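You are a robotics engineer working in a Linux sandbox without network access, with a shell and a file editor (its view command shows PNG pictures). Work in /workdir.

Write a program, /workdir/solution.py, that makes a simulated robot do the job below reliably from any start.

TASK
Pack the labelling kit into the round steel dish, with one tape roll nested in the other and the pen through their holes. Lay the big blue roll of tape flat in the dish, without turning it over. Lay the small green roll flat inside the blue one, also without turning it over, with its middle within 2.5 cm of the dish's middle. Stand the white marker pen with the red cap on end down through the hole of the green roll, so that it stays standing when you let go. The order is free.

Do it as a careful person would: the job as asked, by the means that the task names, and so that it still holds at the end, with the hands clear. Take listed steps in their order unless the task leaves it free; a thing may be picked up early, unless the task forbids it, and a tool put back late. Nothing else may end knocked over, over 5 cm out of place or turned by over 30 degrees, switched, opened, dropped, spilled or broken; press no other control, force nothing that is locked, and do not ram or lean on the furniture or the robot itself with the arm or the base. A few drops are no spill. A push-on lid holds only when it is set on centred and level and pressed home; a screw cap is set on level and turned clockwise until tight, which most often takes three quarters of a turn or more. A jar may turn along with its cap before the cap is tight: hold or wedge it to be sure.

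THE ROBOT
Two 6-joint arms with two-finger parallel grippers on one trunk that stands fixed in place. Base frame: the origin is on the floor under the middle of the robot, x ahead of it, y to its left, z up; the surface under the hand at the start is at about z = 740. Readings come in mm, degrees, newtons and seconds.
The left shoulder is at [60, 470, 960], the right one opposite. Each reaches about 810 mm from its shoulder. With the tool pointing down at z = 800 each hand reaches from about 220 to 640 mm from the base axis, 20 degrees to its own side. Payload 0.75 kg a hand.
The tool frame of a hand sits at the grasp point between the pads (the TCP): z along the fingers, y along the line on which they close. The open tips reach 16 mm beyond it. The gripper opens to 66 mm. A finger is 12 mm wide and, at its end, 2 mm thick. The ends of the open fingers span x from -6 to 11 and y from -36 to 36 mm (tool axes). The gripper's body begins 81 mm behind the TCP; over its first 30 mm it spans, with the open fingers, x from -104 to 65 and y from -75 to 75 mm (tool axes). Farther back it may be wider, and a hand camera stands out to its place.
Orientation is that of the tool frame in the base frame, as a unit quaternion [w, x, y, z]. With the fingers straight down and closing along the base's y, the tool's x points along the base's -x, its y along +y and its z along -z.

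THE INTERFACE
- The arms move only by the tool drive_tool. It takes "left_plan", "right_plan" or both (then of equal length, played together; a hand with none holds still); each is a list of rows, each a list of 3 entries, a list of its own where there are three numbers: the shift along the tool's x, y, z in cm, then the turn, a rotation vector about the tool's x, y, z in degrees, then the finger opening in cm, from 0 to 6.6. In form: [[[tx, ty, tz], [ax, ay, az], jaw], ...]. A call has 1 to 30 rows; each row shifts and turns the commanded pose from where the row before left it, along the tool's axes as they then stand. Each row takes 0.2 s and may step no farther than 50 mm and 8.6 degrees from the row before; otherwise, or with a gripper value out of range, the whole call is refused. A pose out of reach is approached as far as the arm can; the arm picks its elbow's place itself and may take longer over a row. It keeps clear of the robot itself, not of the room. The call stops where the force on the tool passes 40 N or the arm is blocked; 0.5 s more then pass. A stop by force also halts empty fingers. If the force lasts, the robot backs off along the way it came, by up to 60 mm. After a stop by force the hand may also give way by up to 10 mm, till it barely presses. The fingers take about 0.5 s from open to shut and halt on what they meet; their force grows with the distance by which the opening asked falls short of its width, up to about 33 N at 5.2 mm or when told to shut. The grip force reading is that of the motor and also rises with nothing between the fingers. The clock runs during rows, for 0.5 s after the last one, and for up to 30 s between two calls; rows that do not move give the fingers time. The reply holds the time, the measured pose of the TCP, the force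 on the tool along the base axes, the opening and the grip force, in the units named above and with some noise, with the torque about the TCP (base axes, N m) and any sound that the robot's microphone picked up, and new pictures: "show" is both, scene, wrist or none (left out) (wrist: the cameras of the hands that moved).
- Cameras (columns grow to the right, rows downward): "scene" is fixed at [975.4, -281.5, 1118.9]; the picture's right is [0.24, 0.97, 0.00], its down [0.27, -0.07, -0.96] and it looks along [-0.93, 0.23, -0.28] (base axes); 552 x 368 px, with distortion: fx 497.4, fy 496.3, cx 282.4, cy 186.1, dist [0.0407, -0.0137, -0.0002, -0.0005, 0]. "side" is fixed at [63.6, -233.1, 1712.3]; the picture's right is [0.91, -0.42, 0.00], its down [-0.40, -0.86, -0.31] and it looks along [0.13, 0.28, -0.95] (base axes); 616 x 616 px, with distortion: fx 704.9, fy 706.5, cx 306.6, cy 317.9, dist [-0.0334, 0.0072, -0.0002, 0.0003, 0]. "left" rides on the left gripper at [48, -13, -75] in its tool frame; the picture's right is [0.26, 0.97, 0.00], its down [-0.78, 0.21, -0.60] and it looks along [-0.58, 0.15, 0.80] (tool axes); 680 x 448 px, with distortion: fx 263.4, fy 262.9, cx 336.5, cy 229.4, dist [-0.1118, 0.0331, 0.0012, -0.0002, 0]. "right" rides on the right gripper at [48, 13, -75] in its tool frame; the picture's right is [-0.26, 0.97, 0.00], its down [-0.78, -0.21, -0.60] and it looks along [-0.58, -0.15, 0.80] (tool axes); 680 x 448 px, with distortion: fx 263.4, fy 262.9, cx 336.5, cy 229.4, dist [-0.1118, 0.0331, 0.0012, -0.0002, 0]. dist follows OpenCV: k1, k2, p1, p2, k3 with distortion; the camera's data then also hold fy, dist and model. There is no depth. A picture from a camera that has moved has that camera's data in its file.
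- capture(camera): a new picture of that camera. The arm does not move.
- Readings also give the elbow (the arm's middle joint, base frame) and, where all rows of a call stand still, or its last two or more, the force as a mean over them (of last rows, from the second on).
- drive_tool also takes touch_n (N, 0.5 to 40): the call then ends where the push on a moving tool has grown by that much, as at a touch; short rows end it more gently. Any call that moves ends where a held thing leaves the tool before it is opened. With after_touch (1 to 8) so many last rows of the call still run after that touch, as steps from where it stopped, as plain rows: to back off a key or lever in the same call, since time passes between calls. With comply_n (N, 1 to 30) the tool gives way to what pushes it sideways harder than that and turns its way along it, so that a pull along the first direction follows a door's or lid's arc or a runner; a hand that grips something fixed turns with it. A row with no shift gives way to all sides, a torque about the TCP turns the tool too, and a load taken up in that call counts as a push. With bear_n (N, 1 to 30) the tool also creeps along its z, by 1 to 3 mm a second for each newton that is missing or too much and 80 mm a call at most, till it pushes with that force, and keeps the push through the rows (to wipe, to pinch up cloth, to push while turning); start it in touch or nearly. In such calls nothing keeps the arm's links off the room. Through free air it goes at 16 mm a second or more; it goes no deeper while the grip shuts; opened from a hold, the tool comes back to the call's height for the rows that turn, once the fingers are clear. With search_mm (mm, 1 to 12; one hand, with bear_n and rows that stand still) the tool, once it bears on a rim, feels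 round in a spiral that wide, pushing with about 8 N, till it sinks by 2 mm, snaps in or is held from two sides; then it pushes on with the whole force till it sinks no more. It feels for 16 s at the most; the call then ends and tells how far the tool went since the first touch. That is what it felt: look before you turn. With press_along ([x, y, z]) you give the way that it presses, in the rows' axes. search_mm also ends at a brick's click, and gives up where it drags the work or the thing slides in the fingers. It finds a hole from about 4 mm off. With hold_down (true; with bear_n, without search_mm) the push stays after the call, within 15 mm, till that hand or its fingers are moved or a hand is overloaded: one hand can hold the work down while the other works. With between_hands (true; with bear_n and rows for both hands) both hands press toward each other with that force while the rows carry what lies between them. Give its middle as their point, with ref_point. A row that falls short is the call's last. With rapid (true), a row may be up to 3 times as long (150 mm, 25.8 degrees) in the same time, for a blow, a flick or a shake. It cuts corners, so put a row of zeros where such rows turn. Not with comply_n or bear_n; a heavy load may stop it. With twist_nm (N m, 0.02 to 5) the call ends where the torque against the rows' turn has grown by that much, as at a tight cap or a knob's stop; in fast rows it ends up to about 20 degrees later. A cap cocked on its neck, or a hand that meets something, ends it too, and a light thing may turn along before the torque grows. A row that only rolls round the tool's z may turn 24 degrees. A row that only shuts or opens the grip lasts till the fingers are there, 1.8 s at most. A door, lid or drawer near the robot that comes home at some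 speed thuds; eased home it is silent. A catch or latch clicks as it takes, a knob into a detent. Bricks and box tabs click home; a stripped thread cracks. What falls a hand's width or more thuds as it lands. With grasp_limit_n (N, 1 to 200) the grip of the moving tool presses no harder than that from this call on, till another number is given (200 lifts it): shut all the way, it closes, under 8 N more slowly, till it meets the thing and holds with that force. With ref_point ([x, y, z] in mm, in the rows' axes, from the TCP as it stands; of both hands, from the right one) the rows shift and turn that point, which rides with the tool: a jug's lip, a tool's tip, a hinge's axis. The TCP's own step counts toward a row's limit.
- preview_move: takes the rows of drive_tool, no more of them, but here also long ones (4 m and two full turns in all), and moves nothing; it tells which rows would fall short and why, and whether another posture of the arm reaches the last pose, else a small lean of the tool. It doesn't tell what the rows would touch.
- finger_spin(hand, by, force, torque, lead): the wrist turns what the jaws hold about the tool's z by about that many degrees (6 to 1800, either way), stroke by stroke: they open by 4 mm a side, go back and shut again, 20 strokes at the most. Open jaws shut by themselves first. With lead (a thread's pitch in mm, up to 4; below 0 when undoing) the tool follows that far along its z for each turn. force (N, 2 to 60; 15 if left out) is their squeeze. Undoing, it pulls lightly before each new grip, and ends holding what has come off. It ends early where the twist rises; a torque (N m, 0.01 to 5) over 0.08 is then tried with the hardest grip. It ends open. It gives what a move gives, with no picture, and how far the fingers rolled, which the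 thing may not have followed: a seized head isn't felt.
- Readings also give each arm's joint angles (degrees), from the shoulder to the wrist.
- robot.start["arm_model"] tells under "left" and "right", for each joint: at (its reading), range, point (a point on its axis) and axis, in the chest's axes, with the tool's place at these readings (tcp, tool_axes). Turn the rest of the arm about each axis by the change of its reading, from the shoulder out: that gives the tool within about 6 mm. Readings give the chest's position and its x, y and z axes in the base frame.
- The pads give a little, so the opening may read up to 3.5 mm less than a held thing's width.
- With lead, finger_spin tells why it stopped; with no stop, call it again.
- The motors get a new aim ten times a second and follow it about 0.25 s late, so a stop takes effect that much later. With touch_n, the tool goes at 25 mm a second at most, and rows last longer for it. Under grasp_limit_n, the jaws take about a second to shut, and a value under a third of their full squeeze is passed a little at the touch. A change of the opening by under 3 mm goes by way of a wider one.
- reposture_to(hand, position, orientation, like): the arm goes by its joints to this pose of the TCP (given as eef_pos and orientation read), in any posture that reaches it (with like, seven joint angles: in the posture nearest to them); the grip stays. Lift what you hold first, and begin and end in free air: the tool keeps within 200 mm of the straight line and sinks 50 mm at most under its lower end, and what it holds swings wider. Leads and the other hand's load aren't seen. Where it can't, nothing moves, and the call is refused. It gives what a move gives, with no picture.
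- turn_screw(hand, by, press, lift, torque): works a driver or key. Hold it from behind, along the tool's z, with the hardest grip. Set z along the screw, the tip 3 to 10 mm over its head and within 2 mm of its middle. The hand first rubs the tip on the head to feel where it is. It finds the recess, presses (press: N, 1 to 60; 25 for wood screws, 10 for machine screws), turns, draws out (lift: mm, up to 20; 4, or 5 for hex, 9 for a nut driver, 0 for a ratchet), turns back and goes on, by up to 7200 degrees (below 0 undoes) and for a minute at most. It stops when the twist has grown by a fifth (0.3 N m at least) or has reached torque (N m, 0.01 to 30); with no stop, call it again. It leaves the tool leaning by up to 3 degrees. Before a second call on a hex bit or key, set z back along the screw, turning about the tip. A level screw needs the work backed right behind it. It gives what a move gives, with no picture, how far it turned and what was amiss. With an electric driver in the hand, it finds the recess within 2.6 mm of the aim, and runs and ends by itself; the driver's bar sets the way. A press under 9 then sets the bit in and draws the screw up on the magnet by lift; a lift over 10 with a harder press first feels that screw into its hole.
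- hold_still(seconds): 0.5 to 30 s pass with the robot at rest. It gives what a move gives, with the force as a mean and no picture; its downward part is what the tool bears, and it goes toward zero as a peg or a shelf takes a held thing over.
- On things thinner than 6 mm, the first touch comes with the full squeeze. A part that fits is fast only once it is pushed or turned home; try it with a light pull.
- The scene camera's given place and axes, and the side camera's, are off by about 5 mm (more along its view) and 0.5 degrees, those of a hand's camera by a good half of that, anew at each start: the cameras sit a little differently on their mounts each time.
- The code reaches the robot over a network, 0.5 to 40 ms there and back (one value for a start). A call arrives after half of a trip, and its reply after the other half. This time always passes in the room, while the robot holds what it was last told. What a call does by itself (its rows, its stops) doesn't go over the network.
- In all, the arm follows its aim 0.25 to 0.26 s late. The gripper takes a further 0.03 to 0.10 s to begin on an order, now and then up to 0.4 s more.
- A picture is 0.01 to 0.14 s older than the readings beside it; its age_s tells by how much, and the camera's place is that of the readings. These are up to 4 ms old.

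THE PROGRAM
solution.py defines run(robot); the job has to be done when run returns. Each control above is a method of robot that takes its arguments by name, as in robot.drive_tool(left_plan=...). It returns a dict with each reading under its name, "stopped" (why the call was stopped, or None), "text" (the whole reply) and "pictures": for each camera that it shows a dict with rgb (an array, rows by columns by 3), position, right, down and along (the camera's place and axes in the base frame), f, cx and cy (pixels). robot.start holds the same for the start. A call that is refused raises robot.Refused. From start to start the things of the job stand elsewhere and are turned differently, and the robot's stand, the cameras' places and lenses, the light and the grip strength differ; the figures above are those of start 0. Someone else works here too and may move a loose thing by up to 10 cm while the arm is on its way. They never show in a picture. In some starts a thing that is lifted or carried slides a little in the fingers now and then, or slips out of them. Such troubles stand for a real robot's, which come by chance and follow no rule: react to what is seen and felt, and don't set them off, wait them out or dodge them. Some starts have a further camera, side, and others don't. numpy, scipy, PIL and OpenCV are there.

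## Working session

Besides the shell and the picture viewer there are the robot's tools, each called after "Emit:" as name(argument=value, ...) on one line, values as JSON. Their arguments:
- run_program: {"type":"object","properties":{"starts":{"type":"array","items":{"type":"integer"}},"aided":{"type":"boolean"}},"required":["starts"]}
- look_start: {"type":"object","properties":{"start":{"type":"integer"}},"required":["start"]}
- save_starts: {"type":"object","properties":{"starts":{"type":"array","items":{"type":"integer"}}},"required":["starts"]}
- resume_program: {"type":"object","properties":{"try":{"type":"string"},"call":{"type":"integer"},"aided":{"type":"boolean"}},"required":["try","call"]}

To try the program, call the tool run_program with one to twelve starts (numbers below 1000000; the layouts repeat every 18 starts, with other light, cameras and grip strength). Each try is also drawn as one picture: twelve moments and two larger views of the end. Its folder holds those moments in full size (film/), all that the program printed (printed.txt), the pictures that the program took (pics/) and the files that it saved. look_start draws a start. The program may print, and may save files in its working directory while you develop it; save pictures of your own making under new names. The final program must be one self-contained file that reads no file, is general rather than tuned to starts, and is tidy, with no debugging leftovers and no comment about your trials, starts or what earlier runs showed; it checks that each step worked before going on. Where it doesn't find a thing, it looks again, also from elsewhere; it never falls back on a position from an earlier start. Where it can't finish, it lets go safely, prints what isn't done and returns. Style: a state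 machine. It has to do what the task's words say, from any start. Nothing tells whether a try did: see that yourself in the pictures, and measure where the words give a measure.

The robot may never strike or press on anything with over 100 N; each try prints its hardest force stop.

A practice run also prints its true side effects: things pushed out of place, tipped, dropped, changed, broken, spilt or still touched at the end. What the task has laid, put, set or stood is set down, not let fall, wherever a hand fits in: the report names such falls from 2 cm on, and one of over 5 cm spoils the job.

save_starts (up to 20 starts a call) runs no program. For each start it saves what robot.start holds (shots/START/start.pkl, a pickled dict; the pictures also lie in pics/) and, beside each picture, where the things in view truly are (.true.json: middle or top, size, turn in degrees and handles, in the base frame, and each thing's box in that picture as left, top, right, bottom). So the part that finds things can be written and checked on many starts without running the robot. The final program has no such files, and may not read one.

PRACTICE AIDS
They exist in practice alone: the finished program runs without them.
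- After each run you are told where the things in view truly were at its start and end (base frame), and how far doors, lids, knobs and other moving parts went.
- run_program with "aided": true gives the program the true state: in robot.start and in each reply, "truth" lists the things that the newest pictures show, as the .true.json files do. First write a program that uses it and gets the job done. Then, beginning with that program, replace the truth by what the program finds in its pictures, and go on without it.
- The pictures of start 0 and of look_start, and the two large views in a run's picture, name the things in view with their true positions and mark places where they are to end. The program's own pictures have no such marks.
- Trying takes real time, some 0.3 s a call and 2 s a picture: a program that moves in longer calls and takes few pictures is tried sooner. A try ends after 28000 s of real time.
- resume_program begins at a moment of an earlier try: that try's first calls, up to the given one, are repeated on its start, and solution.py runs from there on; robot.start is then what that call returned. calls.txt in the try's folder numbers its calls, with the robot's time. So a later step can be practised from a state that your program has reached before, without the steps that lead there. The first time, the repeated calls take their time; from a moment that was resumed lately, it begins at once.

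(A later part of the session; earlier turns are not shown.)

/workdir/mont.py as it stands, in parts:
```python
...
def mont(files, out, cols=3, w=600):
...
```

```bash
cd /workdir; cat src/p1_vision.py
```

```text
# ---------------------------------------------------------------- pictures

class View:
    """A picture with its camera."""

    def __init__(self, picture):
        self.rgb = np.asarray(picture["rgb"], np.float32)
        self.place = np.array(picture["position"], float)
        u, _, vt = np.linalg.svd(np.column_stack([picture["right"], picture["down"], picture["along"]]))
        self.axes = u @ vt
        self.focal = np.array([picture["f"], picture.get("fy", picture["f"])])
        self.centre = np.array([picture["cx"], picture["cy"]])
        self.dist = np.array(picture.get("dist", np.zeros(5)), float)

    def moved(self, rotation=np.eye(3), pivot=0.0, shift=0.0):
        """The same picture, with its camera turned about a pivot and shifted."""
        view = copy.copy(self)
        view.place = rotation @ (self.place - pivot) + pivot + shift
        view.axes = rotation @ self.axes
        return view

    def project(self, points):
        local = (points - self.place) @ self.axes
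        depth = np.maximum(local[..., 2], np.linalg.norm(local[..., :2], axis=-1) / 1.9)
        x, y = local[..., 0] / depth, local[..., 1] / depth
        k1, k2, p1, p2, k3 = self.dist
        r2 = x * x + y * y
        gain = 1 + r2 * (k1 + r2 * (k2 + r2 * k3))
        return np.stack([x * gain + 2 * p1 * x * y + p2 * (r2 + 2 * x * x),
                         y * gain + 2 * p2 * x * y + p1 * (r2 + 2 * y * y)], -1) * self.focal + self.centre

    def rays(self, pixels):
        matrix = np.array([[self.focal[0], 0, self.centre[0]], [0, self.focal[1], self.centre[1]], [0, 0, 1]])
        flat = cv2.undistortPointsIter(np.array(pixels, float).reshape(-1, 1, 2), matrix, self.dist, None, None,
                                       (cv2.TERM_CRITERIA_COUNT, 30, 0)).reshape(-1, 2)
        return unit(np.column_stack([flat, np.ones(len(flat))])) @ self.axes.T

    def colours(self, pixels):
        pixels = pixels.astype(np.float32)
        return cv2.remap(self.rgb, pixels[..., 0], pixels[..., 1], cv2.INTER_LINEAR)

    def shows(self, pixels):
        return ((pixels > 3) & (pixels < np.array(self.rgb.shape[1::-1]) - 4)).all(-1)


def tint(rgb, colour):
    """How strongly pixels have a colour: over 1 they count as having it."""
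    r, g, b = np.moveaxis(rgb, -1, 0)
    total = r + g + b + 20
    if colour == "blue":
        return (b - r) / total / 0.05
    if colour == "green":
        return (g - (2 * r + b) / 3) / total / 0.06
    return (r - np.maximum(g, b)) / total / 0.17


# ---------------------------------------------------------------- outlines and their fit to pictures

# Points on an edge, the edge's direction, the way out of the thing, and what lies on its inner side:
# a colour, "dark" or None for any contrast.
Edge = namedtuple("Edge", "points along out inside")


def circle_edge(centre, radius, axis, radials, out, inside):
    return Edge(centre + radius * radials, np.cross(axis, radials), np.broadcast_to(out, radials.shape), inside)


def line_edge(start, end, count, out, inside):
    points = np.linspace(start, end, count)
    return Edge(points, np.broadcast_to(unit(end - start), points.shape), np.broadcast_to(out, points.shape), inside)


def roll_outline(name, pose, eye):
    roll = ROLLS[name]
    radials = spokes(pose.axis, 96)
    facing = radials @ (eye - pose.point) - roll.outer
    far, near = radials[facing < 0], radials[facing > 0.3 * np.linalg.norm(eye - pose.point)]
    return {"core": circle_edge(pose.point, roll.core, pose.axis, radials, -radials, name),
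            "top": circle_edge(pose.point, roll.outer, pose.axis, far, far, name),
            "foot": circle_edge(pose.point - roll.height * pose.axis, roll.outer, pose.axis, near, near, name)}


def dish_outline(pose, eye):
    radials = spokes(pose.axis, 128)
    return {"rim": circle_edge(pose.point, DISH_RADIUS, pose.axis, radials, radials, None)}


def pen_outline(pose, eye):
    tail, axis = pose
    offset = across(eye - tail, axis)
    toward, level = unit(offset), (eye - tail) @ axis
    sideways = np.cross(axis, toward)
    phase = np.radians(np.linspace(-60, 60, 9))
    arc = np.outer(np.cos(phase), toward) + np.outer(np.sin(phase), sideways)
    edges = {"tail": circle_edge(tail, PEN_PLUG_RADIUS, axis, arc if level > 0 else -arc, -axis, "red"),
             "plug end": circle_edge(tail + PEN_PLUG * axis, PEN_PLUG_RADIUS, axis, arc, axis, "red"),
             "cap end": circle_edge(tail + PEN_CAP * axis, PEN_CAP_RADIUS, axis, arc, -axis, "red"),
             "tip": circle_edge(tail + PEN_LENGTH * axis, PEN_TIP_RADIUS, axis,
                                arc if level < PEN_LENGTH else -arc, axis, "red")}
    for part, start, end, radius, count, inside in (("plug", 2.0, PEN_PLUG - 2, PEN_PLUG_RADIUS, 5, "red"),
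                                                    ("barrel", PEN_PLUG + 4, PEN_CAP - 6, PEN_RADIUS, 20, None),
                                                    ("cap", PEN_CAP + 3, PEN_LENGTH - 7, PEN_CAP_RADIUS, 10, "red")):
        lean = radius / np.linalg.norm(offset)
        for side in (-1, 1):
            out = lean * toward + side * np.sqrt(max(1 - lean ** 2, 0)) * sideways
            edges[f"{part} {side}"] = line_edge(tail + start * axis + radius * out,
                                                tail + end * axis + radius * out, count, out, inside)
    return edges


def outline_of(name):
    if name in ROLLS:
        return lambda pose, eye: roll_outline(name, pose, eye)
    return pen_outline if name == "pen" else dish_outline


def find_edge(view, edge, reach):
    """Look for an edge within reach pixels of where it should be.

    Gives the points at which it shows, the picture's normals there and the pixels found.
    """
    pixels = view.project(edge.points)
    normals = unit(view.project(edge.points + 0.1 * edge.along) - pixels)[:, ::-1] * [1, -1]
    normals *= np.sign(((view.project(edge.points + 0.1 * edge.out) - pixels) * normals).sum(1))[:, None]
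    steps = np.arange(-reach - 2, reach + 2.1, 0.5)
    profile = view.colours(pixels[:, None] + steps[:, None] * normals[:, None])
    inner, outer = profile[:, :-8], profile[:, 8:]
    steps = steps[4:-4]
    contrast = np.linalg.norm(profile[:, 6:-2] - profile[:, 2:-6], axis=-1)
    if edge.inside == "dark":
        likely = (inner.mean(-1) < 110) & (outer.mean(-1) > 1.4 * inner.mean(-1))
    elif edge.inside:
        likely = (tint(inner, edge.inside) > 1) & (tint(outer, edge.inside) < 0.8)
    else:
        likely = True
    peak = np.zeros(contrast.shape, bool)
    peak[:, 1:-1] = (contrast[:, 1:-1] >= contrast[:, :-2]) & (contrast[:, 1:-1] > contrast[:, 2:])
    merit = contrast * (likely & peak & (contrast > 10)) / (1 + (steps / reach) ** 2)
    rows, best = np.arange(len(pixels)), merit.argmax(1).clip(1, len(steps) - 2)
    before, at, after = (contrast[rows, best + k] for k in (-1, 0, 1))
    offset = steps[best] + 0.25 * (before - after) / np.minimum(before - 2 * at + after, -1e-6)
    found = pixels + offset[:, None] * normals
    good = (merit[rows, best] > 0) & view.shows(found)
    return edge.points[good], normals[good], found[good]


def fit_outline(outline, views, guess, slack=(15, 15, 15), lean=10.0, reaches=(8, 5, 3, 2, 2)):
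    """Fit a pose to the edges in one or more views; slack and lean say how far off the guess may be.

    Gives the pose and, for each part of the outline, the share of it that the views bear out.
    """
    pose = guess
    prior = 1 / np.r_[slack, np.radians([lean] * 3)] ** 2
    for reach in reaches:
        rows, misses, parts, asked = [np.zeros((0, 6))], [np.zeros(0)], [], Counter()
        for view in views:
            for part, edge in outline(pose, view.place).items():
                asked[part] += len(edge.points)
                if len(edge.points):
                    points, normals, found = find_edge(view, edge, reach)
                    pixels = view.project(points)
                    slope = np.einsum("kni,ni->nk", view.project(points + np.eye(3)[:, None] * 0.1) - pixels,
                                      normals) * 10
                    rows.append(np.column_stack([slope, np.cross(points - pose.point, slope)]))
                    misses.append(((found - pixels) * normals).sum(1))
                    parts += [part] * len(points)
        rows, misses = np.vstack(rows), np.concatenate(misses)
        back = np.r_[guess.point - pose.point, np.cross(pose.axis, guess.axis)]
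        step = np.zeros(6)
        for scale in np.geomspace(reach / 2, reach / 5, 8):
            weights = 1 / (1 + ((misses - rows @ step) / scale) ** 2) ** 2 / (3 * scale) ** 2
            step = np.linalg.solve(rows.T @ (rows * weights[:, None]) + np.diag(prior),
                                   rows.T @ (weights * misses) + prior * back)
        pose = Pose(pose.point + step[:3], turn(np.degrees(step[3:])) @ pose.axis)
    borne = Counter(part for part, miss in zip(parts, misses - rows @ step) if abs(miss) < 0.8)
    return pose, {part: borne[part] / max(count, 1) for part, count in asked.items()}


def support(name, shares):
    """How well a fit is borne out: from 1 on it is believed."""
    if name in ROLLS:
        return min(shares["core"] / 0.3, max(shares["top"], shares["foot"]) / 0.25)
    if name == "dish":
        return shares["rim"] / 0.4
    plug, cap = (np.mean([shares[part] for part in shares if part.startswith(words)])
                 for words in (("plug", "tail"), ("cap", "tip")))
    return min(plug, cap) / 0.35


# ---------------------------------------------------------------- finding things

def plan_view(view, z, bounds, cell):
    """The picture laid out on a level plane: the grid's points, their colours and whether they are in view."""
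    x, y = np.meshgrid(np.arange(bounds[0], bounds[1], cell), np.arange(bounds[2], bounds[3], cell), indexing="ij")
    grid = np.stack([x, y, np.full(x.shape, z)], -1)
    pixels = view.project(grid)
    return grid, view.colours(pixels), view.shows(pixels)


def round_guesses(name, view, z, bounds):
    """The likeliest poses of a roll or the dish that lies level with its top at z."""
    cell = 2.0
    margin = DISH_RADIUS + 10
    grid, colours, seen = plan_view(view, z, np.add(bounds, margin * np.array([-1, 1, -1, 1])), cell)
    x, y = np.mgrid[-40:41, -40:41] * cell
    radius = np.hypot(x, y)

    def band(inner, outer):
        mask = (radius >= inner) & (radius < outer)
        return mask / mask.sum()

    if name in ROLLS:
        roll = ROLLS[name]
        kernel = band(roll.core, roll.outer) - band(roll.core - 12, roll.core) - band(roll.outer, roll.outer + 8) / 2
        score = cv2.filter2D((tint(colours, name) > 1).astype(float), -1, kernel)
    else:
        dx, dy = np.gradient(cv2.GaussianBlur(np.log(colours.mean(-1) + 20), (0, 0), 0.7))
        weight = cv2.erode(seen.astype(np.uint8), np.ones((7, 7))) / (dx * dx + dy * dy + 0.03 ** 2)
        ring, phase = band(DISH_RADIUS - 5, DISH_RADIUS + 3), 2 * np.arctan2(y, x)
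        score = (cv2.filter2D(((dx * dx - dy * dy) * weight).astype(float), -1, ring * np.cos(phase))
                 + cv2.filter2D((2 * dx * dy * weight).astype(float), -1, ring * np.sin(phase)))
    within = ((grid[..., 0] >= bounds[0]) & (grid[..., 0] <= bounds[1])
              & (grid[..., 1] >= bounds[2]) & (grid[..., 1] <= bounds[3]))
    peaks = within & (score > 0.15) & (score >= cv2.dilate(score, np.ones((15, 15))))
    return [Pose(point, UP) for point in grid[peaks][np.argsort(-score[peaks])[:2]]]


def red_pairs(view):
    """The rays to pairs of red patches that may be the pen's plug and its cap."""
    mask = cv2.morphologyEx((tint(view.rgb, "red") > 1).astype(np.uint8), cv2.MORPH_CLOSE, np.ones((3, 3)))
    count, _, stats, centres = cv2.connectedComponentsWithStats(mask)
    patches = sorted((k for k in range(1, count) if stats[k, 4] >= 8), key=lambda k: -stats[k, 4])[:30]
    if len(patches) < 2:
        return []
    rays = dict(zip(patches, view.rays(centres[patches])))
    return [(rays[plug], rays[cap]) for plug in patches for cap in patches
            if plug != cap and 0.6 < stats[cap, 4] / stats[plug, 4] < 30]


def pen_guesses(view, locate):
    """Poses of the pen that agree with the red patches; locate gives the point on a ray where it should be."""
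    guesses = []
    for plug_ray, cap_ray in red_pairs(view):
        plug, cap = locate(plug_ray), locate(cap_ray)
        if abs(np.linalg.norm(cap - plug) / ((PEN_LENGTH + PEN_CAP - PEN_PLUG) / 2) - 1) < 0.25:
            axis = unit(cap - plug)
            guesses.append(Pose((plug + cap) / 2 - axis * (PEN_PLUG + PEN_CAP + PEN_LENGTH) / 4, axis))
    return guesses


def find(name, view, z, bounds, slack=(15, 15, 15), lean=8.0):
    """Find a thing that lies about level at height z within the bounds. Gives its pose and support, or None."""
    if name == "pen":
        guesses = [guess for guess in pen_guesses(view, lambda ray: view.place + ray * (z - view.place[2]) / ray[2])
                   if bounds[0] < guess.point[0] < bounds[1] and bounds[2] < guess.point[1] < bounds[3]]
    else:
        guesses = round_guesses(name, view, z, bounds)
    return best_fit(name, [view], guesses, slack, lean)


def best_fit(name, views, guesses, slack=(15, 15, 15), lean=8.0):
    """The best of the fits from several guesses, with its support; None if none is believed."""
    fits = [fit_outline(outline_of(name), views, guess, slack, lean) for guess in guesses]
    fits = [(pose, support(name, shares)) for pose, shares in fits]
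    return max((fit for fit in fits if fit[1] >= 1), key=lambda fit: fit[1], default=None)
```

```bash
cd /workdir; cat dev/kin1.py; cat dev/ex3.py; cat dev/t_find.py; cat mont.py; nproc; free -g
```

```text
import numpy as np, cv2, pickle
from scipy.spatial.transform import Rotation as Rot
UP=np.array([0,0,1.])
def unit(v): return v/np.linalg.norm(v,axis=-1,keepdims=True)
def rot(v): return cv2.Rodrigues(np.asarray(v,float))[0]
def rvec(R): return Rot.from_matrix(R).as_rotvec()
def qR(q): return Rot.from_quat([q[1],q[2],q[3],q[0]]).as_matrix()
def rx(a): return rot([np.radians(a),0,0])
def ry(a): return rot([0,np.radians(a),0])
def rz(a): return rot([0,0,np.radians(a)])
def hand_axes(head,tilt=0): return rz(head)@np.diag([-1.,1,-1])@ry(-tilt)
C=np.array([[0,0,1.],[0,1,0],[-1,0,0]])
class Kin:
    def __init__(s,start,h):
        m=start['arm_model'][h]; P=np.array(m['point'])
        s.sh=np.array(start['chest position'])+P[1]
        s.l1,s.l2,s.l3=np.linalg.norm(P[3]-P[1]),np.linalg.norm(P[5]-P[3]),np.linalg.norm(m['tcp']-P[5])
        s.off=np.degrees(np.arccos((P[3]-P[1])[2]/s.l1))*np.sign((P[3]-P[1])[0])-m['at'][1]
        s.sg=m['axis'][0][2]; s.rng=np.array(m['range'])[[0,1,3,4,5,6]]
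    def fk(s,q):
        A=rz(s.sg*q[0]); F=A@ry(q[1]+q[2]-90); R=F@rx(s.sg*q[3])@ry(q[4])@rx(s.sg*q[5])@C
        return s.sh+s.l1*(A@ry(q[1]+s.off))[:,2]+s.l2*F[:,0]+s.l3*R[:,2],R
    def ik(s,p,R,near=None):
        w=p-s.l3*R[:,2]-s.sh; d=np.linalg.norm(w)
        if d>=s.l1+s.l2: return None
        q1=np.degrees(np.arctan2(w[1],w[0]))
        a=np.degrees(np.arccos(w[2]/d)-np.arccos((s.l1**2+d*d-s.l2**2)/(2*s.l1*d)))
        b=180-np.degrees(np.arccos((s.l1**2+s.l2**2-d*d)/(2*s.l1*s.l2)))
        M=(rz(q1)@ry(a+b-90)).T@R@C.T
        q5,q6,q7=np.degrees([np.arctan2(M[1,0],-M[2,0]),np.arccos(np.clip(M[0,0],-1,1)),np.arctan2(M[0,1],M[0,2])])
        wrap=lambda x:(x+180)%360-180
        S=[np.array([s.sg*q1,a-s.off,b+s.off,wrap(s.sg*q5+k),q6*(1-k/90),wrap(s.sg*q7+k)]) for k in(0,180)]
        near=np.zeros(6) if near is None else near
        return min(S,key=lambda q:np.abs(q-near)[[3,5]].sum() if near.any() else abs(q[3]))
    def margin(s,q): return -99 if q is None else min((q-s.rng[:,0]).min(),(s.rng[:,1]-q).min())

LOG=[]
class Arm:
    def __init__(s,robot,h):
        s.robot,s.h=robot,h; s.k=Kin(robot.start,h); s.q=np.array(robot.start[h+'_joint angles'])[[0,1,3,4,5,6]]
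        s.read(robot.start); s.cp,s.cR=s.p,s.R; s.jaw=66
        s.band=np.array([[.2,1.2,.5,.5,.3,.5],[.2,.55,.5,.5,.3,.5]])
    def read(s,r):
        s.r=r; s.p=np.array(r[s.h+'_eef_pos']); s.R=qR(r[s.h+'_orientation']); s.q=s.k.ik(s.p,s.R,np.array(r[s.h+'_joint angles'])[[0,1,3,4,5,6]])
    def play(s,qs,jaws,show=None,**kw):
        poses=[(s.cp,s.cR)]+[s.k.fk(q) for q in qs]
        rows=[[list(a[1].T@(b[0]-a[0])/10),list(np.degrees(rvec(a[1].T@b[1]))),j/10] for a,b,j in zip(poses,poses[1:],jaws)]
        while rows:
            k=dict(kw)
            if show and len(rows)<=30: k['show']=show
            r=s.robot.drive_tool(**{s.h+'_plan':rows[:30]},**k); rows=rows[30:]
            s.read(r); s.cp,s.cR=poses[-1]
            if r['stopped'] or 'out of reach' in r['text']:
                print('   !!',r['stopped'],[l for l in r['text'].split('\n') if 'reach' in l]); s.cp,s.cR=s.p,s.R; break
        return r
    def go(s,p=None,R=None,jaw=None,step=25,tag='',show=None,learn=True,joint=False,**kw):
        p=s.p if p is None else np.array(p,float); R=s.R if R is None else R; s.jaw=s.jaw if jaw is None else jaw
        q0=s.q; p0=s.p; q1=s.k.ik(p,R,q0 if np.linalg.norm(rvec(R.T@s.R))<0.6 else None)
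        if s.k.margin(q1)<3: print('unreachable',tag,p); return None
        n=int(max(1,np.ceil(np.linalg.norm(p-p0)/step),np.ceil(np.abs(q1-q0).max()/6),np.ceil(np.degrees(np.linalg.norm(rvec(R.T@s.R)))/5)))
        if joint: n=int(np.ceil(np.abs(q1-q0).sum()/6))
        Q=[q0]
        for i in range(1,n+1):
            q=q0+(q1-q0)*i/n
            Q.append(q if joint else s.k.ik(p0+(p-p0)*i/n,s.k.fk(q)[1],q))
        Q=np.array(Q); d=np.diff(Q,axis=0)
        way=np.clip(d*n/0.15,-1,1)
        push=way*np.where(way>0,s.band[1],s.band[0])
        qs=list(Q[1:]+push); qs+=[qs[-1]]*2+[q1]
        r=s.play(qs,[s.jaw]*len(qs),show,**kw)
        miss=q1-s.q
        if learn and not r['stopped']:
            for j in range(6):
                if abs(way[-1,j])==1: 
                    k=int(way[-1,j]>0); s.band[k,j]=np.clip(s.band[k,j]+0.6*miss[j]*way[-1,j],0,2.5)
        print(len(LOG),tag,s.h[0],'t',r['time_s'],'to',p.round(),'err',(s.p-p).round(1),np.degrees(rvec(s.R@R.T)).round(1),'miss',miss.round(2),'o',r[s.h+'_opening'],'q',s.q.round())
        LOG.append(dict(h=s.h,p=p,R=R,r=r,tag=tag,q0=q0,q1=q1,qm=s.q,band=s.band.copy()))
        return r
def run(robot):
    np.set_printoptions(suppress=True,linewidth=200)
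    T={t['name']:t for t in robot.start['truth']}
    L,Rr=Arm(robot,'left'),Arm(robot,'right')
    d=np.array(T['steel parts dish']['centre']); b=np.array(T['masking tape']['centre']); g=np.array(T['insulating tape']['centre']); pn=np.array(T['marker pen']['centre'])
    L.go([300,350,1000],hand_axes(0))
    for A,c,hd in ((Rr,g,45),(L,b,-45)):
        P=np.array([c[0],c[1],870.]); R=hand_axes(hd,10)
        A.go(P,R,tag='arrive',show='wrist')
        for dv in ([0,0,0],[0,0,0],[3,3,0],[-3,3,0],[-3,-3,0],[3,-3,0],[0,0,4],[0,0,-30],[0,0,0],[0,0,30]):
            P=P+dv; A.go(P,R,tag=str(dv),show='wrist',step=10)
        for h,t in ((0,0),(0,30),(0,60),(60,10),(-60,10),(0,-20)):
            R=hand_axes(hd+h,t); P=np.array([c[0],c[1],760])-R[:,2]*110+R[:,0]*(-10)+[0,0,max(0,t-20)*1.5]
            A.go(P,R,tag='view %d %d'%(h,t),show='wrist')
        A.go([300,np.sign(c[1])*350,1000],hand_axes(0))
    yaw=T['marker pen']['yaw']
    for dy in (90,0):
        hd=(yaw+dy+45+90)%180-90-45
        L.go([pn[0],pn[1],900],hand_axes(hd))
        L.go([pn[0],pn[1],850],hand_axes(hd),show='wrist',tag='pen')
        L.go([pn[0],pn[1],805],hand_axes(hd),show='wrist',tag='pen')
        L.go([pn[0],pn[1],900],hand_axes(hd))
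    print(L.band,Rr.band)
    pickle.dump(dict(start=robot.start,log=LOG),open('log.pkl','wb'))
import sys,pickle,json,glob,time
exec(open('../src/p0_head.py').read()+open('../src/p1_vision.py').read())
np.set_printoptions(suppress=True,linewidth=200,precision=1)
NAMES={'masking tape':'blue','insulating tape':'green','steel parts dish':'dish','marker pen':'pen'}
def true_pose(t):
    n=NAMES[t['name']]; c=np.array(t['centre'])
    if n=='pen': a=heading(t['yaw']); return Pose(c-67.5*a,a)
    return Pose(np.r_[c[:2],t['foot_top_z'][1]],UP)
if __name__=='__main__':
  Z={'blue':765,'green':759,'dish':781,'pen':749}
  t0=time.time()
  for s in sys.argv[1:]:
    st=pickle.load(open(f'../shots/{s}/start.pkl','rb')); T={}
    for f in glob.glob(f'../shots/{s}/pics/*.true.json'):
        for t in json.load(open(f))['things']:
            if t['name'] in NAMES: T[NAMES[t['name']]]=true_pose(t)
    line=f'{s:>3} '
    for n in Z:
        line+='| '+n[0]+' '
        for c in ('scene','side','left','right'):
            if c not in st['pictures']: line+='  x    '; continue
            v=View(st['pictures'][c]); fixed=c in('scene','side')
            r=find(n,v,Z[n],BENCH,(15,15,2) if fixed else (15,15,15),1 if fixed else 8)
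            line+=('%3.0f/%.1f'%(level_distance(r[0].point,T[n].point),r[1]) if r else '   -   ')+' '
    print(line)
  print(time.time()-t0)
import sys, cv2, numpy as np
def mont(files, out, cols=3, w=600):
    ims=[]
    for f in files:
        im=cv2.imread(f) if isinstance(f,str) else f
        h=int(im.shape[0]*w/im.shape[1]); im=cv2.resize(im,(w,h),interpolation=cv2.INTER_AREA if w<im.shape[1] else cv2.INTER_CUBIC)
        if isinstance(f,str): cv2.putText(im,f[-40:],(4,14),0,0.45,(0,255,255),1)
        ims.append(im)
    H=max(i.shape[0] for i in ims)
    ims=[np.pad(i,((0,H-i.shape[0]),(0,0),(0,0))) for i in ims]
    while len(ims)%cols: ims.append(np.zeros_like(ims[0]))
    cv2.imwrite(out,np.vstack([np.hstack(ims[i:i+cols]) for i in range(0,len(ims),cols)]))
if __name__=='__main__':
    mont(sys.argv[4:],sys.argv[1],int(sys.argv[2]),int(sys.argv[3]))
2
               total        used        free      shared  buff/cache   available
Mem:               3           0           3           0           0           3
Swap:              0           0           0
```

```bash
cd /workdir; python3 mont.py v/a.png 2 760 start0/pics/000_scene.png start0/pics/000_side.png start0/pics/000_left.png start0/pics/000_right.png; cat runs/004_start9/printed.txt | cut -c1-200 | head -60; python3 -c "
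import pickle
s=pickle.load(open('shots/0/start.pkl','rb'))
print(s.keys()); print(s['arm_model']); print(s['text'][:3000] if 'text' in s else '')
for k,v in s['pictures'].items(): print(k,{a:b for a,b in v.items() if a!='rgb'})
"
```

```text
0  l t 3.6 to [ 300.  350. 1000.] err [0.4 1.2 0.5] [-0.9  0.  -0.2] miss [ 0.88  0.32 -0.2  -0.85  0.27  1.3 ] o 66.1 q [ 26. -16. 119.   1.  77.  25.]
1 arrive r t 6.8 to [ 342. -303.  870.] err [ 0.3  0.  -0.1] [ 0.4  0.2 -0.1] miss [ 0.3  -0.07  0.05 -0.7  -0.03  0.64] o 66.1 q [ 29.   1. 129.   5.  41. -20.]
2 [0, 0, 0] r t 8.1 to [ 342. -303.  870.] err [ 0.8 -0.5  0. ] [ 0.1 -0.  -0.2] miss [ 0.2  -0.04  0.05 -0.14  0.05  0.14] o 66.1 q [ 29.   1. 129.   4.  41. -19.]
3 [0, 0, 0] r t 9.5 to [ 342. -303.  870.] err [-1.1  0.9 -0.1] [0.1 0.2 0.2] miss [-0.11 -0.01  0.   -0.3  -0.16  0.31] o 66.1 q [ 29.   1. 129.   5.  41. -19.]
4 [3, 3, 0] r t 10.8 to [ 345. -300.  870.] err [0.2 1.2 0.8] [ 0.1 -0.   0.2] miss [-0.13  0.01  0.18 -0.08 -0.13  0.13] o 66.1 q [ 29.   1. 128.   4.  41. -19.]
5 [-3, 3, 0] r t 12.2 to [ 342. -297.  870.] err [ 1.   0.4 -0.5] [ 0.  -0.2  0.1] miss [-0.01 -0.16  0.06  0.06  0.26  0.06] o 66.1 q [ 30.   1. 128.   4.  40. -18.]
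6 [-3, -3, 0] r t 13.6 to [ 339. -300.  870.] err [-0.3  0.5  0.3] [0.2 0.  0.2] miss [ 0.02  0.07 -0.03 -0.31  0.02  0.44] o 66.1 q [ 30.   1. 129.   4.  40. -18.]
7 [3, -3, 0] r t 14.9 to [ 342. -303.  870.] err [-0.9 -0.6 -0.7] [-0.1  0.   0.2] miss [ 0.01  0.05 -0.22  0.02  0.1   0.21] o 66.1 q [ 29.   1. 129.   4.  40. -19.]
8 [0, 0, 4] r t 16.3 to [ 342. -303.  874.] err [0.7 0.1 1.2] [ 0.1 -0.  -0.2] miss [ 0.09  0.08  0.18 -0.09 -0.2  -0.03] o 66.1 q [ 29.   0. 129.   4.  42. -19.]
9 [0, 0, -30] r t 18.2 to [ 342. -303.  844.] err [-0.5 -0.2  1.4] [ 0.1 -0.1 -0. ] miss [ 0.02  0.37 -0.17 -0.1  -0.03  0.09] o 66.1 q [ 29.   4. 131.   5.  35. -20.]
10 [0, 0, 0] r t 19.6 to [ 342. -303.  844.] err [-0.4 -0.2  0.2] [-0.1 -0.1 -0.2] miss [-0.12  0.12 -0.11  0.33  0.05 -0.54] o 66.1 q [ 29.   4. 131.   4.  35. -19.]
11 [0, 0, 30] r t 21.4 to [ 342. -303.  874.] err [1.2 0.5 2.1] [ 0.3 -0.2  0.3] miss [ 0.15  0.21  0.2  -0.29 -0.13  0.59] o 66.1 q [ 29.   0. 129.   4.  42. -19.]
12 view 0 0 r t 23.1 to [ 349. -296.  870.] err [-0.8  0.3 -1.7] [-0.1  0.3 -0.2] miss [-0.08 -0.31  0.03 -0.07 -0.06 -0.27] o 66.1 q [ 31.   8. 120.   0.  53. -14.]
13 view 0 30 r t 25.9 to [ 309. -336.  875.] err [0.4 1.3 1.9] [ 0.6 -0.1 -0.1] miss [ 0.1   0.27  0.05 -1.1  -0.25  0.82] o 66.1 q [ 20. -15. 151.  39.  20. -60.]
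14 view 0 60 r t 30.4 to [ 278. -367.  884.] err [0.7 2.3 2.8] [ 0.4 -0.7  0.5] miss [-0.42  0.18  0.1  -0.24 -0.6   0.14] o 66.1 q [ -11.  -12.  172.  112.   51. -159.]
15 view 60 10 r t 35.0 to [ 344. -312.  870.] err [-1.  -1.2 -1.4] [-0.3  0.2 -0.2] miss [ 0.01 -0.09 -0.18  0.24  0.01 -0.36] o 66.1 q [ 23.   5. 124.  13.  51. -90.]
16 view -60 10 r t 41.2 to [ 333. -301.  870.] err [ 1.  -0.8 -0.7] [-0.   0.  -0.5] miss [ 0.21 -0.21  0.11  0.03  0.01 -0.28] o 66.1 q [ 37.   2. 128. -11.  45.  60.]
17 view 0 -20 r t 45.1 to [ 375. -270.  860.] err [ 0.3  0.4 -0.7] [-0.2  0.1  0.1] miss [-0.08 -0.28  0.26  0.11 -0.2  -0.07] o 66.1 q [34. 26. 95. -4. 78. -9.]
18  r t 48.3 to [ 300. -350. 1000.] err [-1.2  0.8 -1.6] [ 0.3  0.  -0.1] miss [-0.04  0.17 -0.47 -0.32  0.45 -0.08] o 66.1 q [ 27. -16. 119.   0.  77.  27.]
19 arrive l t 51.5 to [281. 284. 870.] err [-0.9 -2.   2.3] [-0.7  0.1 -0. ] miss [-0.03  0.42  0.05 -0.89 -0.12  0.6 ] o 66.1 q [ 40.  -6. 137.   2.  39.  -7.]
20 [0, 0, 0] l t 52.8 to [281. 284. 870.] err [ 0.2 -0.9  1.1] [-0.5  0.2  0.2] miss [ 0.24  0.14  0.08 -0.81 -0.03  0.56] o 66.1 q [ 39.  -6. 137.   2.  39.  -7.]
21 [0, 0, 0] l t 54.2 to [281. 284. 870.] err [-0.8 -0.8  0.6] [-0.4  0.1 -0.1] miss [ 0.05  0.19 -0.1  -0.64  0.07  0.62] o 66.1 q [ 39.  -6. 137.   2.  39.  -7.]
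22 [3, 3, 0] l t 55.5 to [284. 287. 870.] err [-0.4 -0.5  0.6] [-0.4  0.2 -0. ] miss [ 0.18  0.12  0.   -0.71 -0.07  0.69] o 66.1 q [ 38.  -6. 137.   3.  39.  -8.]
23 [-3, 3, 0] l t 56.9 to [281. 290. 870.] err [-0.8 -1.6  1.2] [-0.6 -0.1  0.1] miss [-0.06  0.33 -0.14 -0.67  0.22  0.31] o 66.1 q [ 38.  -7. 138.   2.  39.  -8.]
24 [-3, -3, 0] l t 58.3 to [278. 287. 870.] err [-0.8 -0.2  0.7] [-0.3  0.2  0.1] miss [ 0.08  0.21 -0.06 -0.49 -0.12  0.27] o 66.1 q [ 39.  -7. 138.   2.  39.  -7.]
25 [3, -3, 0] l t 59.6 to [281. 284. 870.] err [-0.6 -0.7 -0.9] [-0.2  0.3  0. ] miss [ 0.06 -0.18 -0.02 -0.55  0.11  0.41] o 66.1 q [ 39.  -6. 137.   2.  39.  -7.]
26 [0, 0, 4] l t 61.0 to [281. 284. 874.] err [-0.7  0.2 -0.3] [-0.4  0.2  0.1] miss [ 0.25  0.1  -0.2  -0.7   0.15  0.6 ] o 66.1 q [ 39.  -7. 137.   2.  40.  -7.]
27 [0, 0, -30] l t 62.8 to [281. 284. 844.] err [-0.3 -1.6  0.6] [-0.1  0.2  0.2] miss [-0.16 -0.07  0.27 -0.32 -0.31 -0.17] o 66.1 q [ 40.  -2. 139.   2.  33.  -7.]
28 [0, 0, 0] l t 64.1 to [281. 284. 844.] err [-1.  -1.3 -0.3] [-0.3  0.3 -0.4] miss [ 0.01 -0.09  0.02 -0.89  0.    1.07] o 66.1 q [ 39.  -2. 139.   3.  33.  -8.]
29 [0, 0, 30] l t 66.1 to [281. 284. 874.] err [-0.1 -1.4  0.8] [-0.4  0.2 -0. ] miss [ 0.07  0.01  0.18 -0.66 -0.12  0.53] o 66.1 q [ 39.  -6. 137.   2.  40.  -7.]
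30 view 0 0 l t 67.8 to [288. 277. 870.] err [ 0.5 -1.8  1.1] [-0.2  0.1  0.2] miss [-0.06 -0.07  0.36 -0.28 -0.22 -0.11] o 66.1 q [ 40.   1. 128.   0.  51.  -5.]
31 view 0 30 l t 70.2 to [248. 317. 875.] err [ 0.1 -1.   1.3] [-0.5  0.1  0.2] miss [ 0.15  0.22  0.08 -1.22 -0.2   0.87] o 66.1 q [ 35. -25. 159.  18.  17. -26.]
unreachable view 0 60 [217.17456598 347.82543402 883.66025404]
32 view 60 10 l t 74.8 to [272. 282. 870.] err [-0.8 -0.4 -0.3] [-0.2 -0.1  0.2] miss [-0.16  0.08 -0.17  0.04  0.21 -0.45] o 66.1 q [ 48.  -4. 135. -13.  45.  72.]
33 view -60 10 l t 81.2 to [283. 293. 870.] err [-2.8 -0.5 -1.2] [-0.4  0.7  0.1] miss [ 0.1  -0.09 -0.28 -0.93 -0.14  0.6 ] o 66.1 q [ 32.  -3. 134.  14.  47. -83.]
34 view 0 -20 l t 85.2 to [314. 251. 860.] err [-0.2 -1.   0.4] [-0.   0.1  0. ] miss [-0.09 -0.06  0.16 -0.1  -0.15 -0.04] o 66.1 q [ 42.  20. 105.  -1.  75.  -3.]
35  l t 88.4 to [ 300.  350. 1000.] err [ 0.3 -0.4 -2.5] [-0.7  0.5  0.5] miss [ 0.56 -0.26 -0.25 -0.84  0.41  0.29] o 66.1 q [ 26. -16. 119.   1.  77.  26.]
36  l t 91.7 to [372. 121. 900.] err [-1.   1.1 -1.6] [0.2 0.4 0.2] miss [ 0.07 -0.08 -0.2  -0.17 -0.11 -0.12] o 66.1 q [48. 26. 84.  0. 70. 65.]
37 pen l t 93.3 to [372. 121. 850.] err [-0.8 -0.1  1.4] [-0.1  0.2  0.1] miss [ 0.03  0.19 -0.03 -0.29 -0.19  0.03] o 66.1 q [48. 30. 88.  0. 62. 65.]
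38 pen l t 94.8 to [372. 121. 805.] err [ 0.   0.  -0.7] [-0.3 -0.2  0.2] miss [ 0.04  0.12 -0.38 -0.11  0.62 -0.15] o 66.1 q [48. 35. 90.  0. 55. 65.]
39  l t 96.8 to [372. 121. 900.] err [-2.2  1.8 -3.4] [0.6 0.6 0. ] miss [-0.05 -0.25 -0.29 -0.01 -0.29 -0.07] o 66.1 q [48. 27. 84.  0. 70. 65.]
40  l t 101.8 to [372. 121. 900.] err [-0.3 -1.1  0.1] [-0.1  0.4 -0. ] miss [ 0.05 -0.21  0.36 -0.41 -0.31  0.19] o 66.1 q [ 48.  26.  83.   0.  70. -25.]
41 pen l t 103.6 to [372. 121. 850.] err [ 0.9 -0.4  1.3] [-0.1  0.1  0.4] miss [ 0.1  -0.02  0.32 -0.13 -0.27 -0.25] o 66.1 q [ 48.  30.  87.   0.  63. -25.]
42 pen l t 105.2 to [372. 121. 805.] err [ 0.8 -2.1  0.6] [-0.3  0.   0.2] miss [-0.01 -0.18  0.48 -0.24 -0.14 -0.12] o 66.1 q [ 48.  35.  89.   0.  56. -25.]
43  l t 107.1 to [372. 121. 900.] err [ 0.1  1.2 -3.4] [ 0.6  0.4 -0. ] miss [ 0.07 -0.54  0.21  0.09 -0.38  0.05] o 66.1 q [ 48.  27.  84.  -0.  70. -25.]
[[0.         1.37016738 0.25945077 2.44558186 0.64247412 0.0740078 ]
 [0.1438341  0.85972496 0.48030942 0.         0.         1.96845928]] [[0.07647583 0.94455358 0.2976455  0.64544423 0.31218571 0.04215515]
 [0.13462112 0.53111329 0.32067298 0.         0.27206068 0.43173485]]
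dict_keys(['stopped', 'text', 'time_s', 'left_eef_pos', 'left_orientation', 'left_wrist_force', 'left_torque', 'left_opening', 'left_grip_force', 'left_joint angles', 'left_elbow', 'right_eef_pos', 'right_orientation', 'right_wrist_force', 'right_torque', 'right_opening', 'right_grip_force', 'right_joint angles', 'right_elbow', 'chest position', 'chest axes', 'pictures', 'arm_model'])
{'left': {'at': [56.5, 38.65, 0.0, 47.76, -0.01, 94.61, 56.28], 'range': [[-175.0, 175.0], [-104.0, 70.0], [0.0, 0.0], [2.0, 178.0], [-175.0, 175.0], [-105.0, 126.0], [-175.0, 175.0]], 'point': [[60.0, 470.0, -48.0], [60.0, 470.0, 0.0], [60.0, 470.0, 0.0], [189.1, 275.0, 197.1], [299.3, 108.5, 209.6], [354.4, 25.3, 215.9], [353.3, 26.9, 111.2]], 'axis': [[0.0, 0.0, -1.0], [0.8339, 0.552, 0.0], [0.0, 0.0, 0.0], [0.8339, 0.552, 0.0], [-0.5509, 0.8322, -0.0626], [0.8339, 0.552, 0.0003], [0.0097, -0.0151, 0.9998]], 'slides': [False, False, False, False, False, False, False], 'tcp': [352.5, 28.3, 16.2], 'tool_axes': [[-1.0, 0.003, 0.0089], [0.0031, 0.9999, 0.015], [-0.0089, 0.0151, -0.9998]]}, 'right': {'at': [18.21, 2.2, 0.0, 99.26, 0.12, 79.13, 18.04], 'range': [[-175.0, 175.0], [-104.0, 70.0], [0.0, 0.0], [2.0, 178.0], [-175.0, 175.0], [-105.0, 126.0], [-175.0, 175.0]], 'point': [[60.0, -470.0, -48.1], [60.0, -470.0, 0.0], [60.0, -470.0, 0.0], [127.5, -447.8, 297.5], [313.6, -386.5, 257.8], [406.7, -355.9, 237.9], [405.7, -356.0, 133.2]], 'axis': [[0.0, 0.0, 1.0], [-0.3126, 0.9499, 0.0], [0.0, 0.0, 0.0], [-0.3126, 0.9499, 0.0], [0.931, 0.3064, -0.1987], [-0.3122, 0.95, 0.002], [-0.0104, -0.0013, -0.9999]], 'slides': [False, False, False, False, False, False, False], 'tcp': [404.7, -356.2, 38.2], 'tool_axes': [[-1.0, -0.0019, 0.0097], [-0.0019, 1.0, -0.0013], [-0.0096, -0.0013, -1.0]]}}
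time_s: 0.0
left_eef_pos: [352.5, 28.5, 976.3]
left_orientation: [-0.004, 0.002, 1.0, 0.008]
left_wrist_force: [-0.1, 0.7, 0.1]
left_torque: [-0.04, 0.04, 0.0]
left_opening: 66.0
left_grip_force: 0.0
left_joint angles: [56.5, 38.6, 0.0, 47.8, 0.0, 94.6, 56.3]
left_elbow: [189.0, 274.8, 1157.1]
right_eef_pos: [404.7, -356.2, 998.3]
right_orientation: [-0.005, -0.001, 1.0, -0.001]
right_wrist_force: [-0.1, -0.1, -0.5]
right_torque: [0.0, 0.04, 0.04]
right_opening: 66.0
right_grip_force: 0.1
right_joint angles: [18.2, 2.2, 0.0, 99.3, 0.1, 79.1, 18.0]
right_elbow: [127.0, -448.0, 1257.2]
chest position: [0.0, 0.0, 960.1]
chest axes: [[1.0, -0.0002, 0.0], [0.0002, 1.0, 0.0], [0.0, 0.0, 1.0]]
scene {'position': array([ 975.4, -281.5, 1118.9]), 'right': array([0.2377, 0.9713, 0.    ]), 'down': array([ 0.2709, -0.0663, -0.9603]), 'along': array([-0.9328,  0.2282, -0.2789]), 'f': 497.4, 'cx': 282.4, 'cy': 186.1, 'fy': 496.3, 'dist': array([ 0.0407, -0.0137, -0.0002, -0.0005,  0.    ]), 'model': 'radial', 'age_s': 0.039}
right {'position': array([ 357.6, -343.4, 1073.3]), 'right': array([ 0.2543,  0.9671, -0.0036]), 'down': array([ 0.7824, -0.2036,  0.5886]), 'along': array([ 0.5684, -0.1525, -0.8085]), 'f': 263.4, 'cx': 336.5, 'cy': 229.4, 'fy': 262.9, 'dist': array([-0.1118,  0.0331,  0.0012, -0.0002,  0.    ]), 'model': 'radial', 'age_s': 0.03}
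left {'position': array([ 305.3,   14.5, 1050.8]), 'right': array([-0.2527,  0.9674,  0.0172]), 'down': array([0.7824, 0.1937, 0.592 ]), 'along': array([ 0.5694,  0.1631, -0.8058]), 'f': 263.4, 'cx': 336.5, 'cy': 229.4, 'fy': 262.9, 'dist': array([-0.1118,  0.0331,  0.0012, -0.0002,  0.    ]), 'model': 'radial', 'age_s': 0.034}
side {'position': array([  63.6, -233.1, 1712.3]), 'right': array([ 0.906 , -0.4232,  0.    ]), 'down': array([-0.4029, -0.8625, -0.306 ]), 'along': array([ 0.1295,  0.2773, -0.952 ]), 'f': 704.9, 'cx': 306.6, 'cy': 317.9, 'fy': 706.5, 'dist': array([-0.0334,  0.0072, -0.0002,  0.0003,  0.    ]), 'model': 'radial', 'age_s': 0.022}
```

View /workdir/v/a.png

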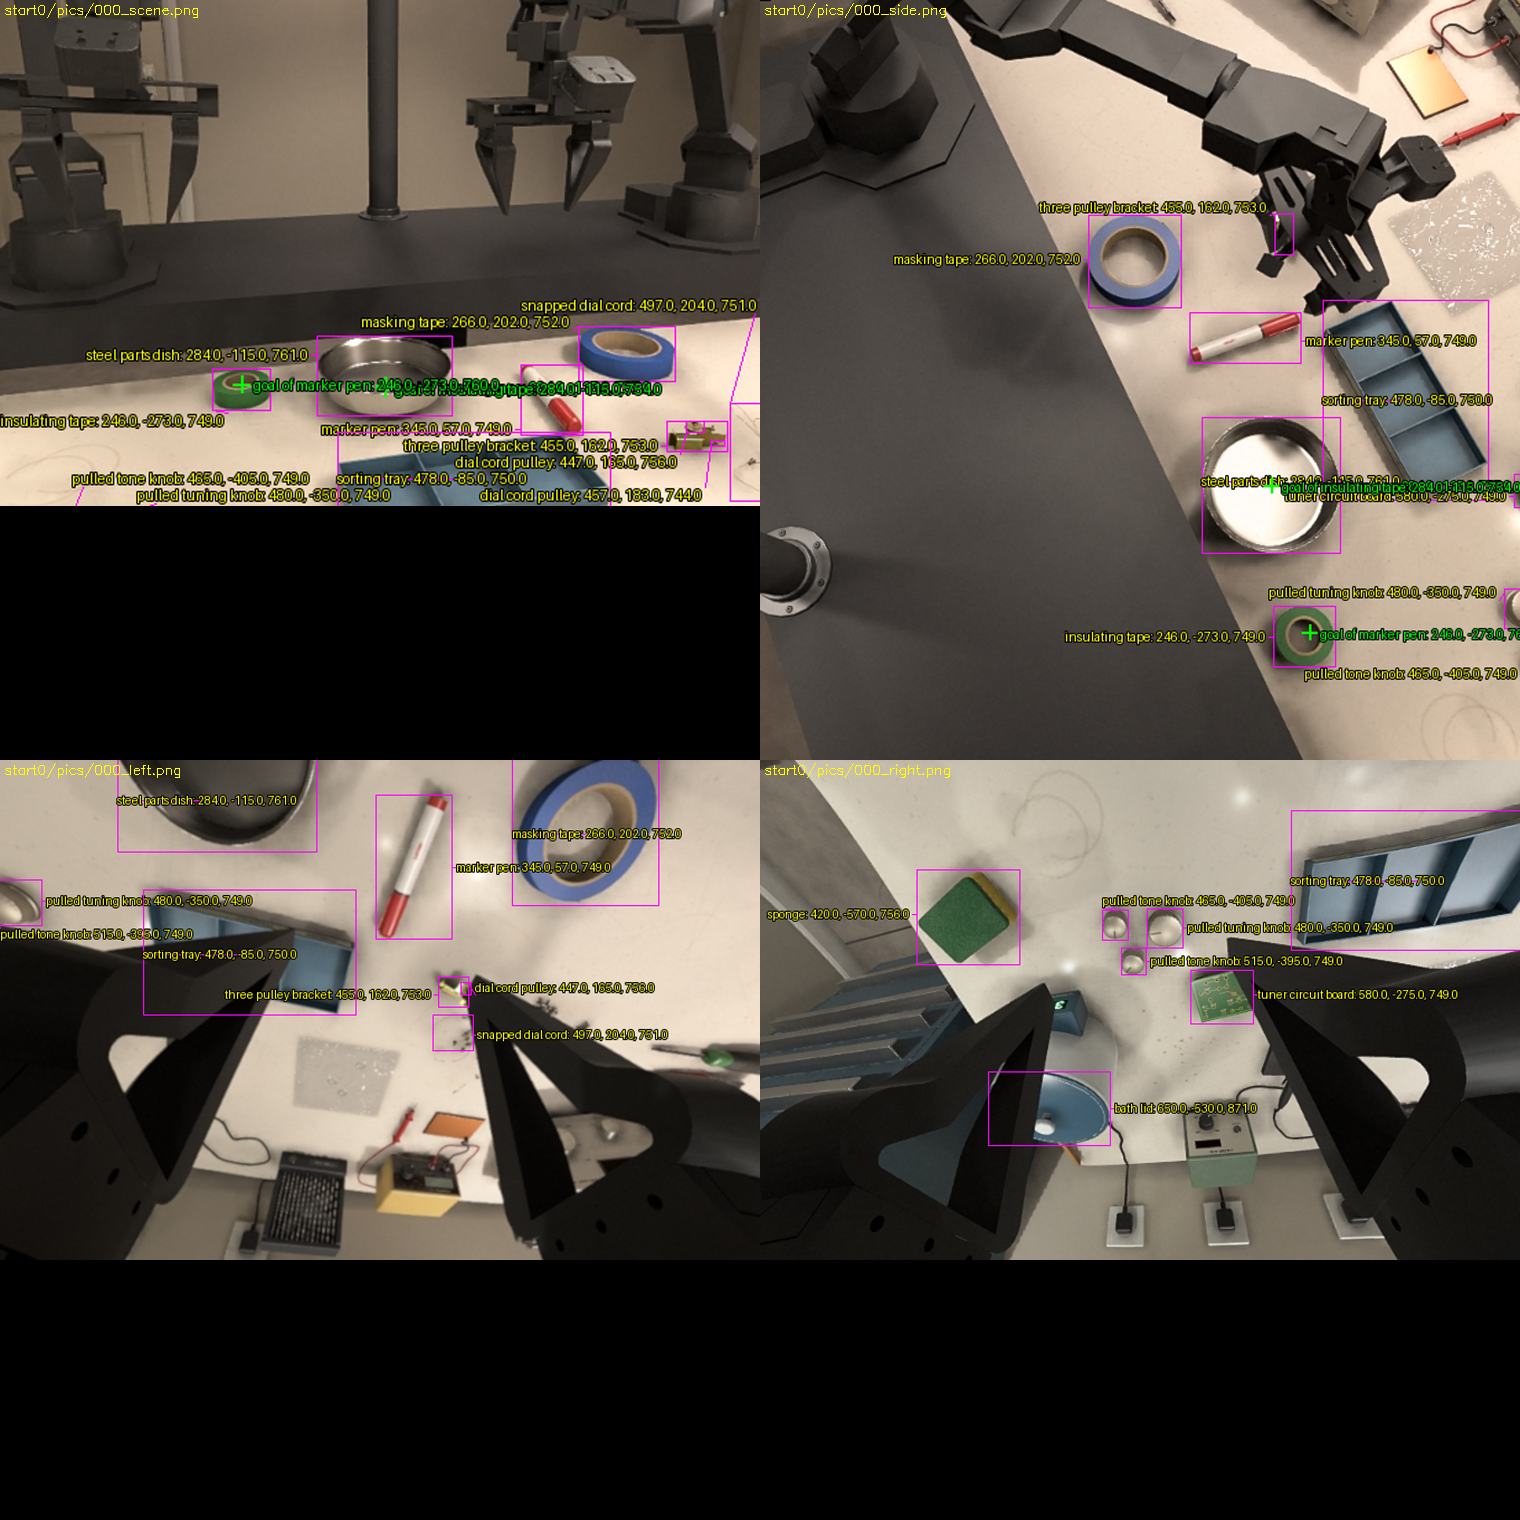

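```bash
cd /workdir; cat > dev/tips0.py <<'E'
import sys; sys.path.insert(0,'..')
from t_find import *
from mont import mont
ims=[]
for s in (1,2,5):
    st=pickle.load(open(f'../shots/{s}/start.pkl','rb'))
    for h in ('left','right'):
        im=st['pictures'][h]['rgb'][120:330,170:510,::-1]
        im=(255*(im/255.)**0.5).astype(np.uint8)
        ims.append(cv2.resize(im,None,fx=2.3,fy=2.3,interpolation=cv2.INTER_CUBIC))
        p=st['pictures'][h]; R=Rotation.from_quat(np.roll(st[h+'_orientation'],-1)).as_matrix()
        print(s,h,(R.T@(p['position']-st[h+'_eef_pos'])).round(2),(R.T@p['along']*100).round(2),p['f'],p['cx'],p['cy'],p['rgb'].shape,st[h+'_opening'])
mont(ims,'../v/a.png',2,782)
E
cd dev; python3 tips0.py
```

```text
1 left [ 48.4 -13.4 -74.5] [-57.7  15.4  80.2] 263.4 336.5 229.4 (448, 680, 3) 66.0
1 right [ 48.8  12.2 -74.7] [-57.8 -15.3  80.2] 263.4 336.5 229.4 (448, 680, 3) 66.0
2 left [ 47.9 -12.8 -74.4] [-57.6  15.2  80.3] 263.4 336.5 229.4 (448, 680, 3) 65.9
2 right [ 47.6  12.5 -75. ] [-57.6 -15.5  80.2] 263.4 336.5 229.4 (448, 680, 3) 65.9
5 left [ 48.5 -12.8 -74.6] [-57.5  15.5  80.3] 263.4 336.5 229.4 (448, 680, 3) 66.0
5 right [ 48.6  12.8 -75. ] [-57.6 -15.   80.4] 263.4 336.5 229.4 (448, 680, 3) 66.0
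```

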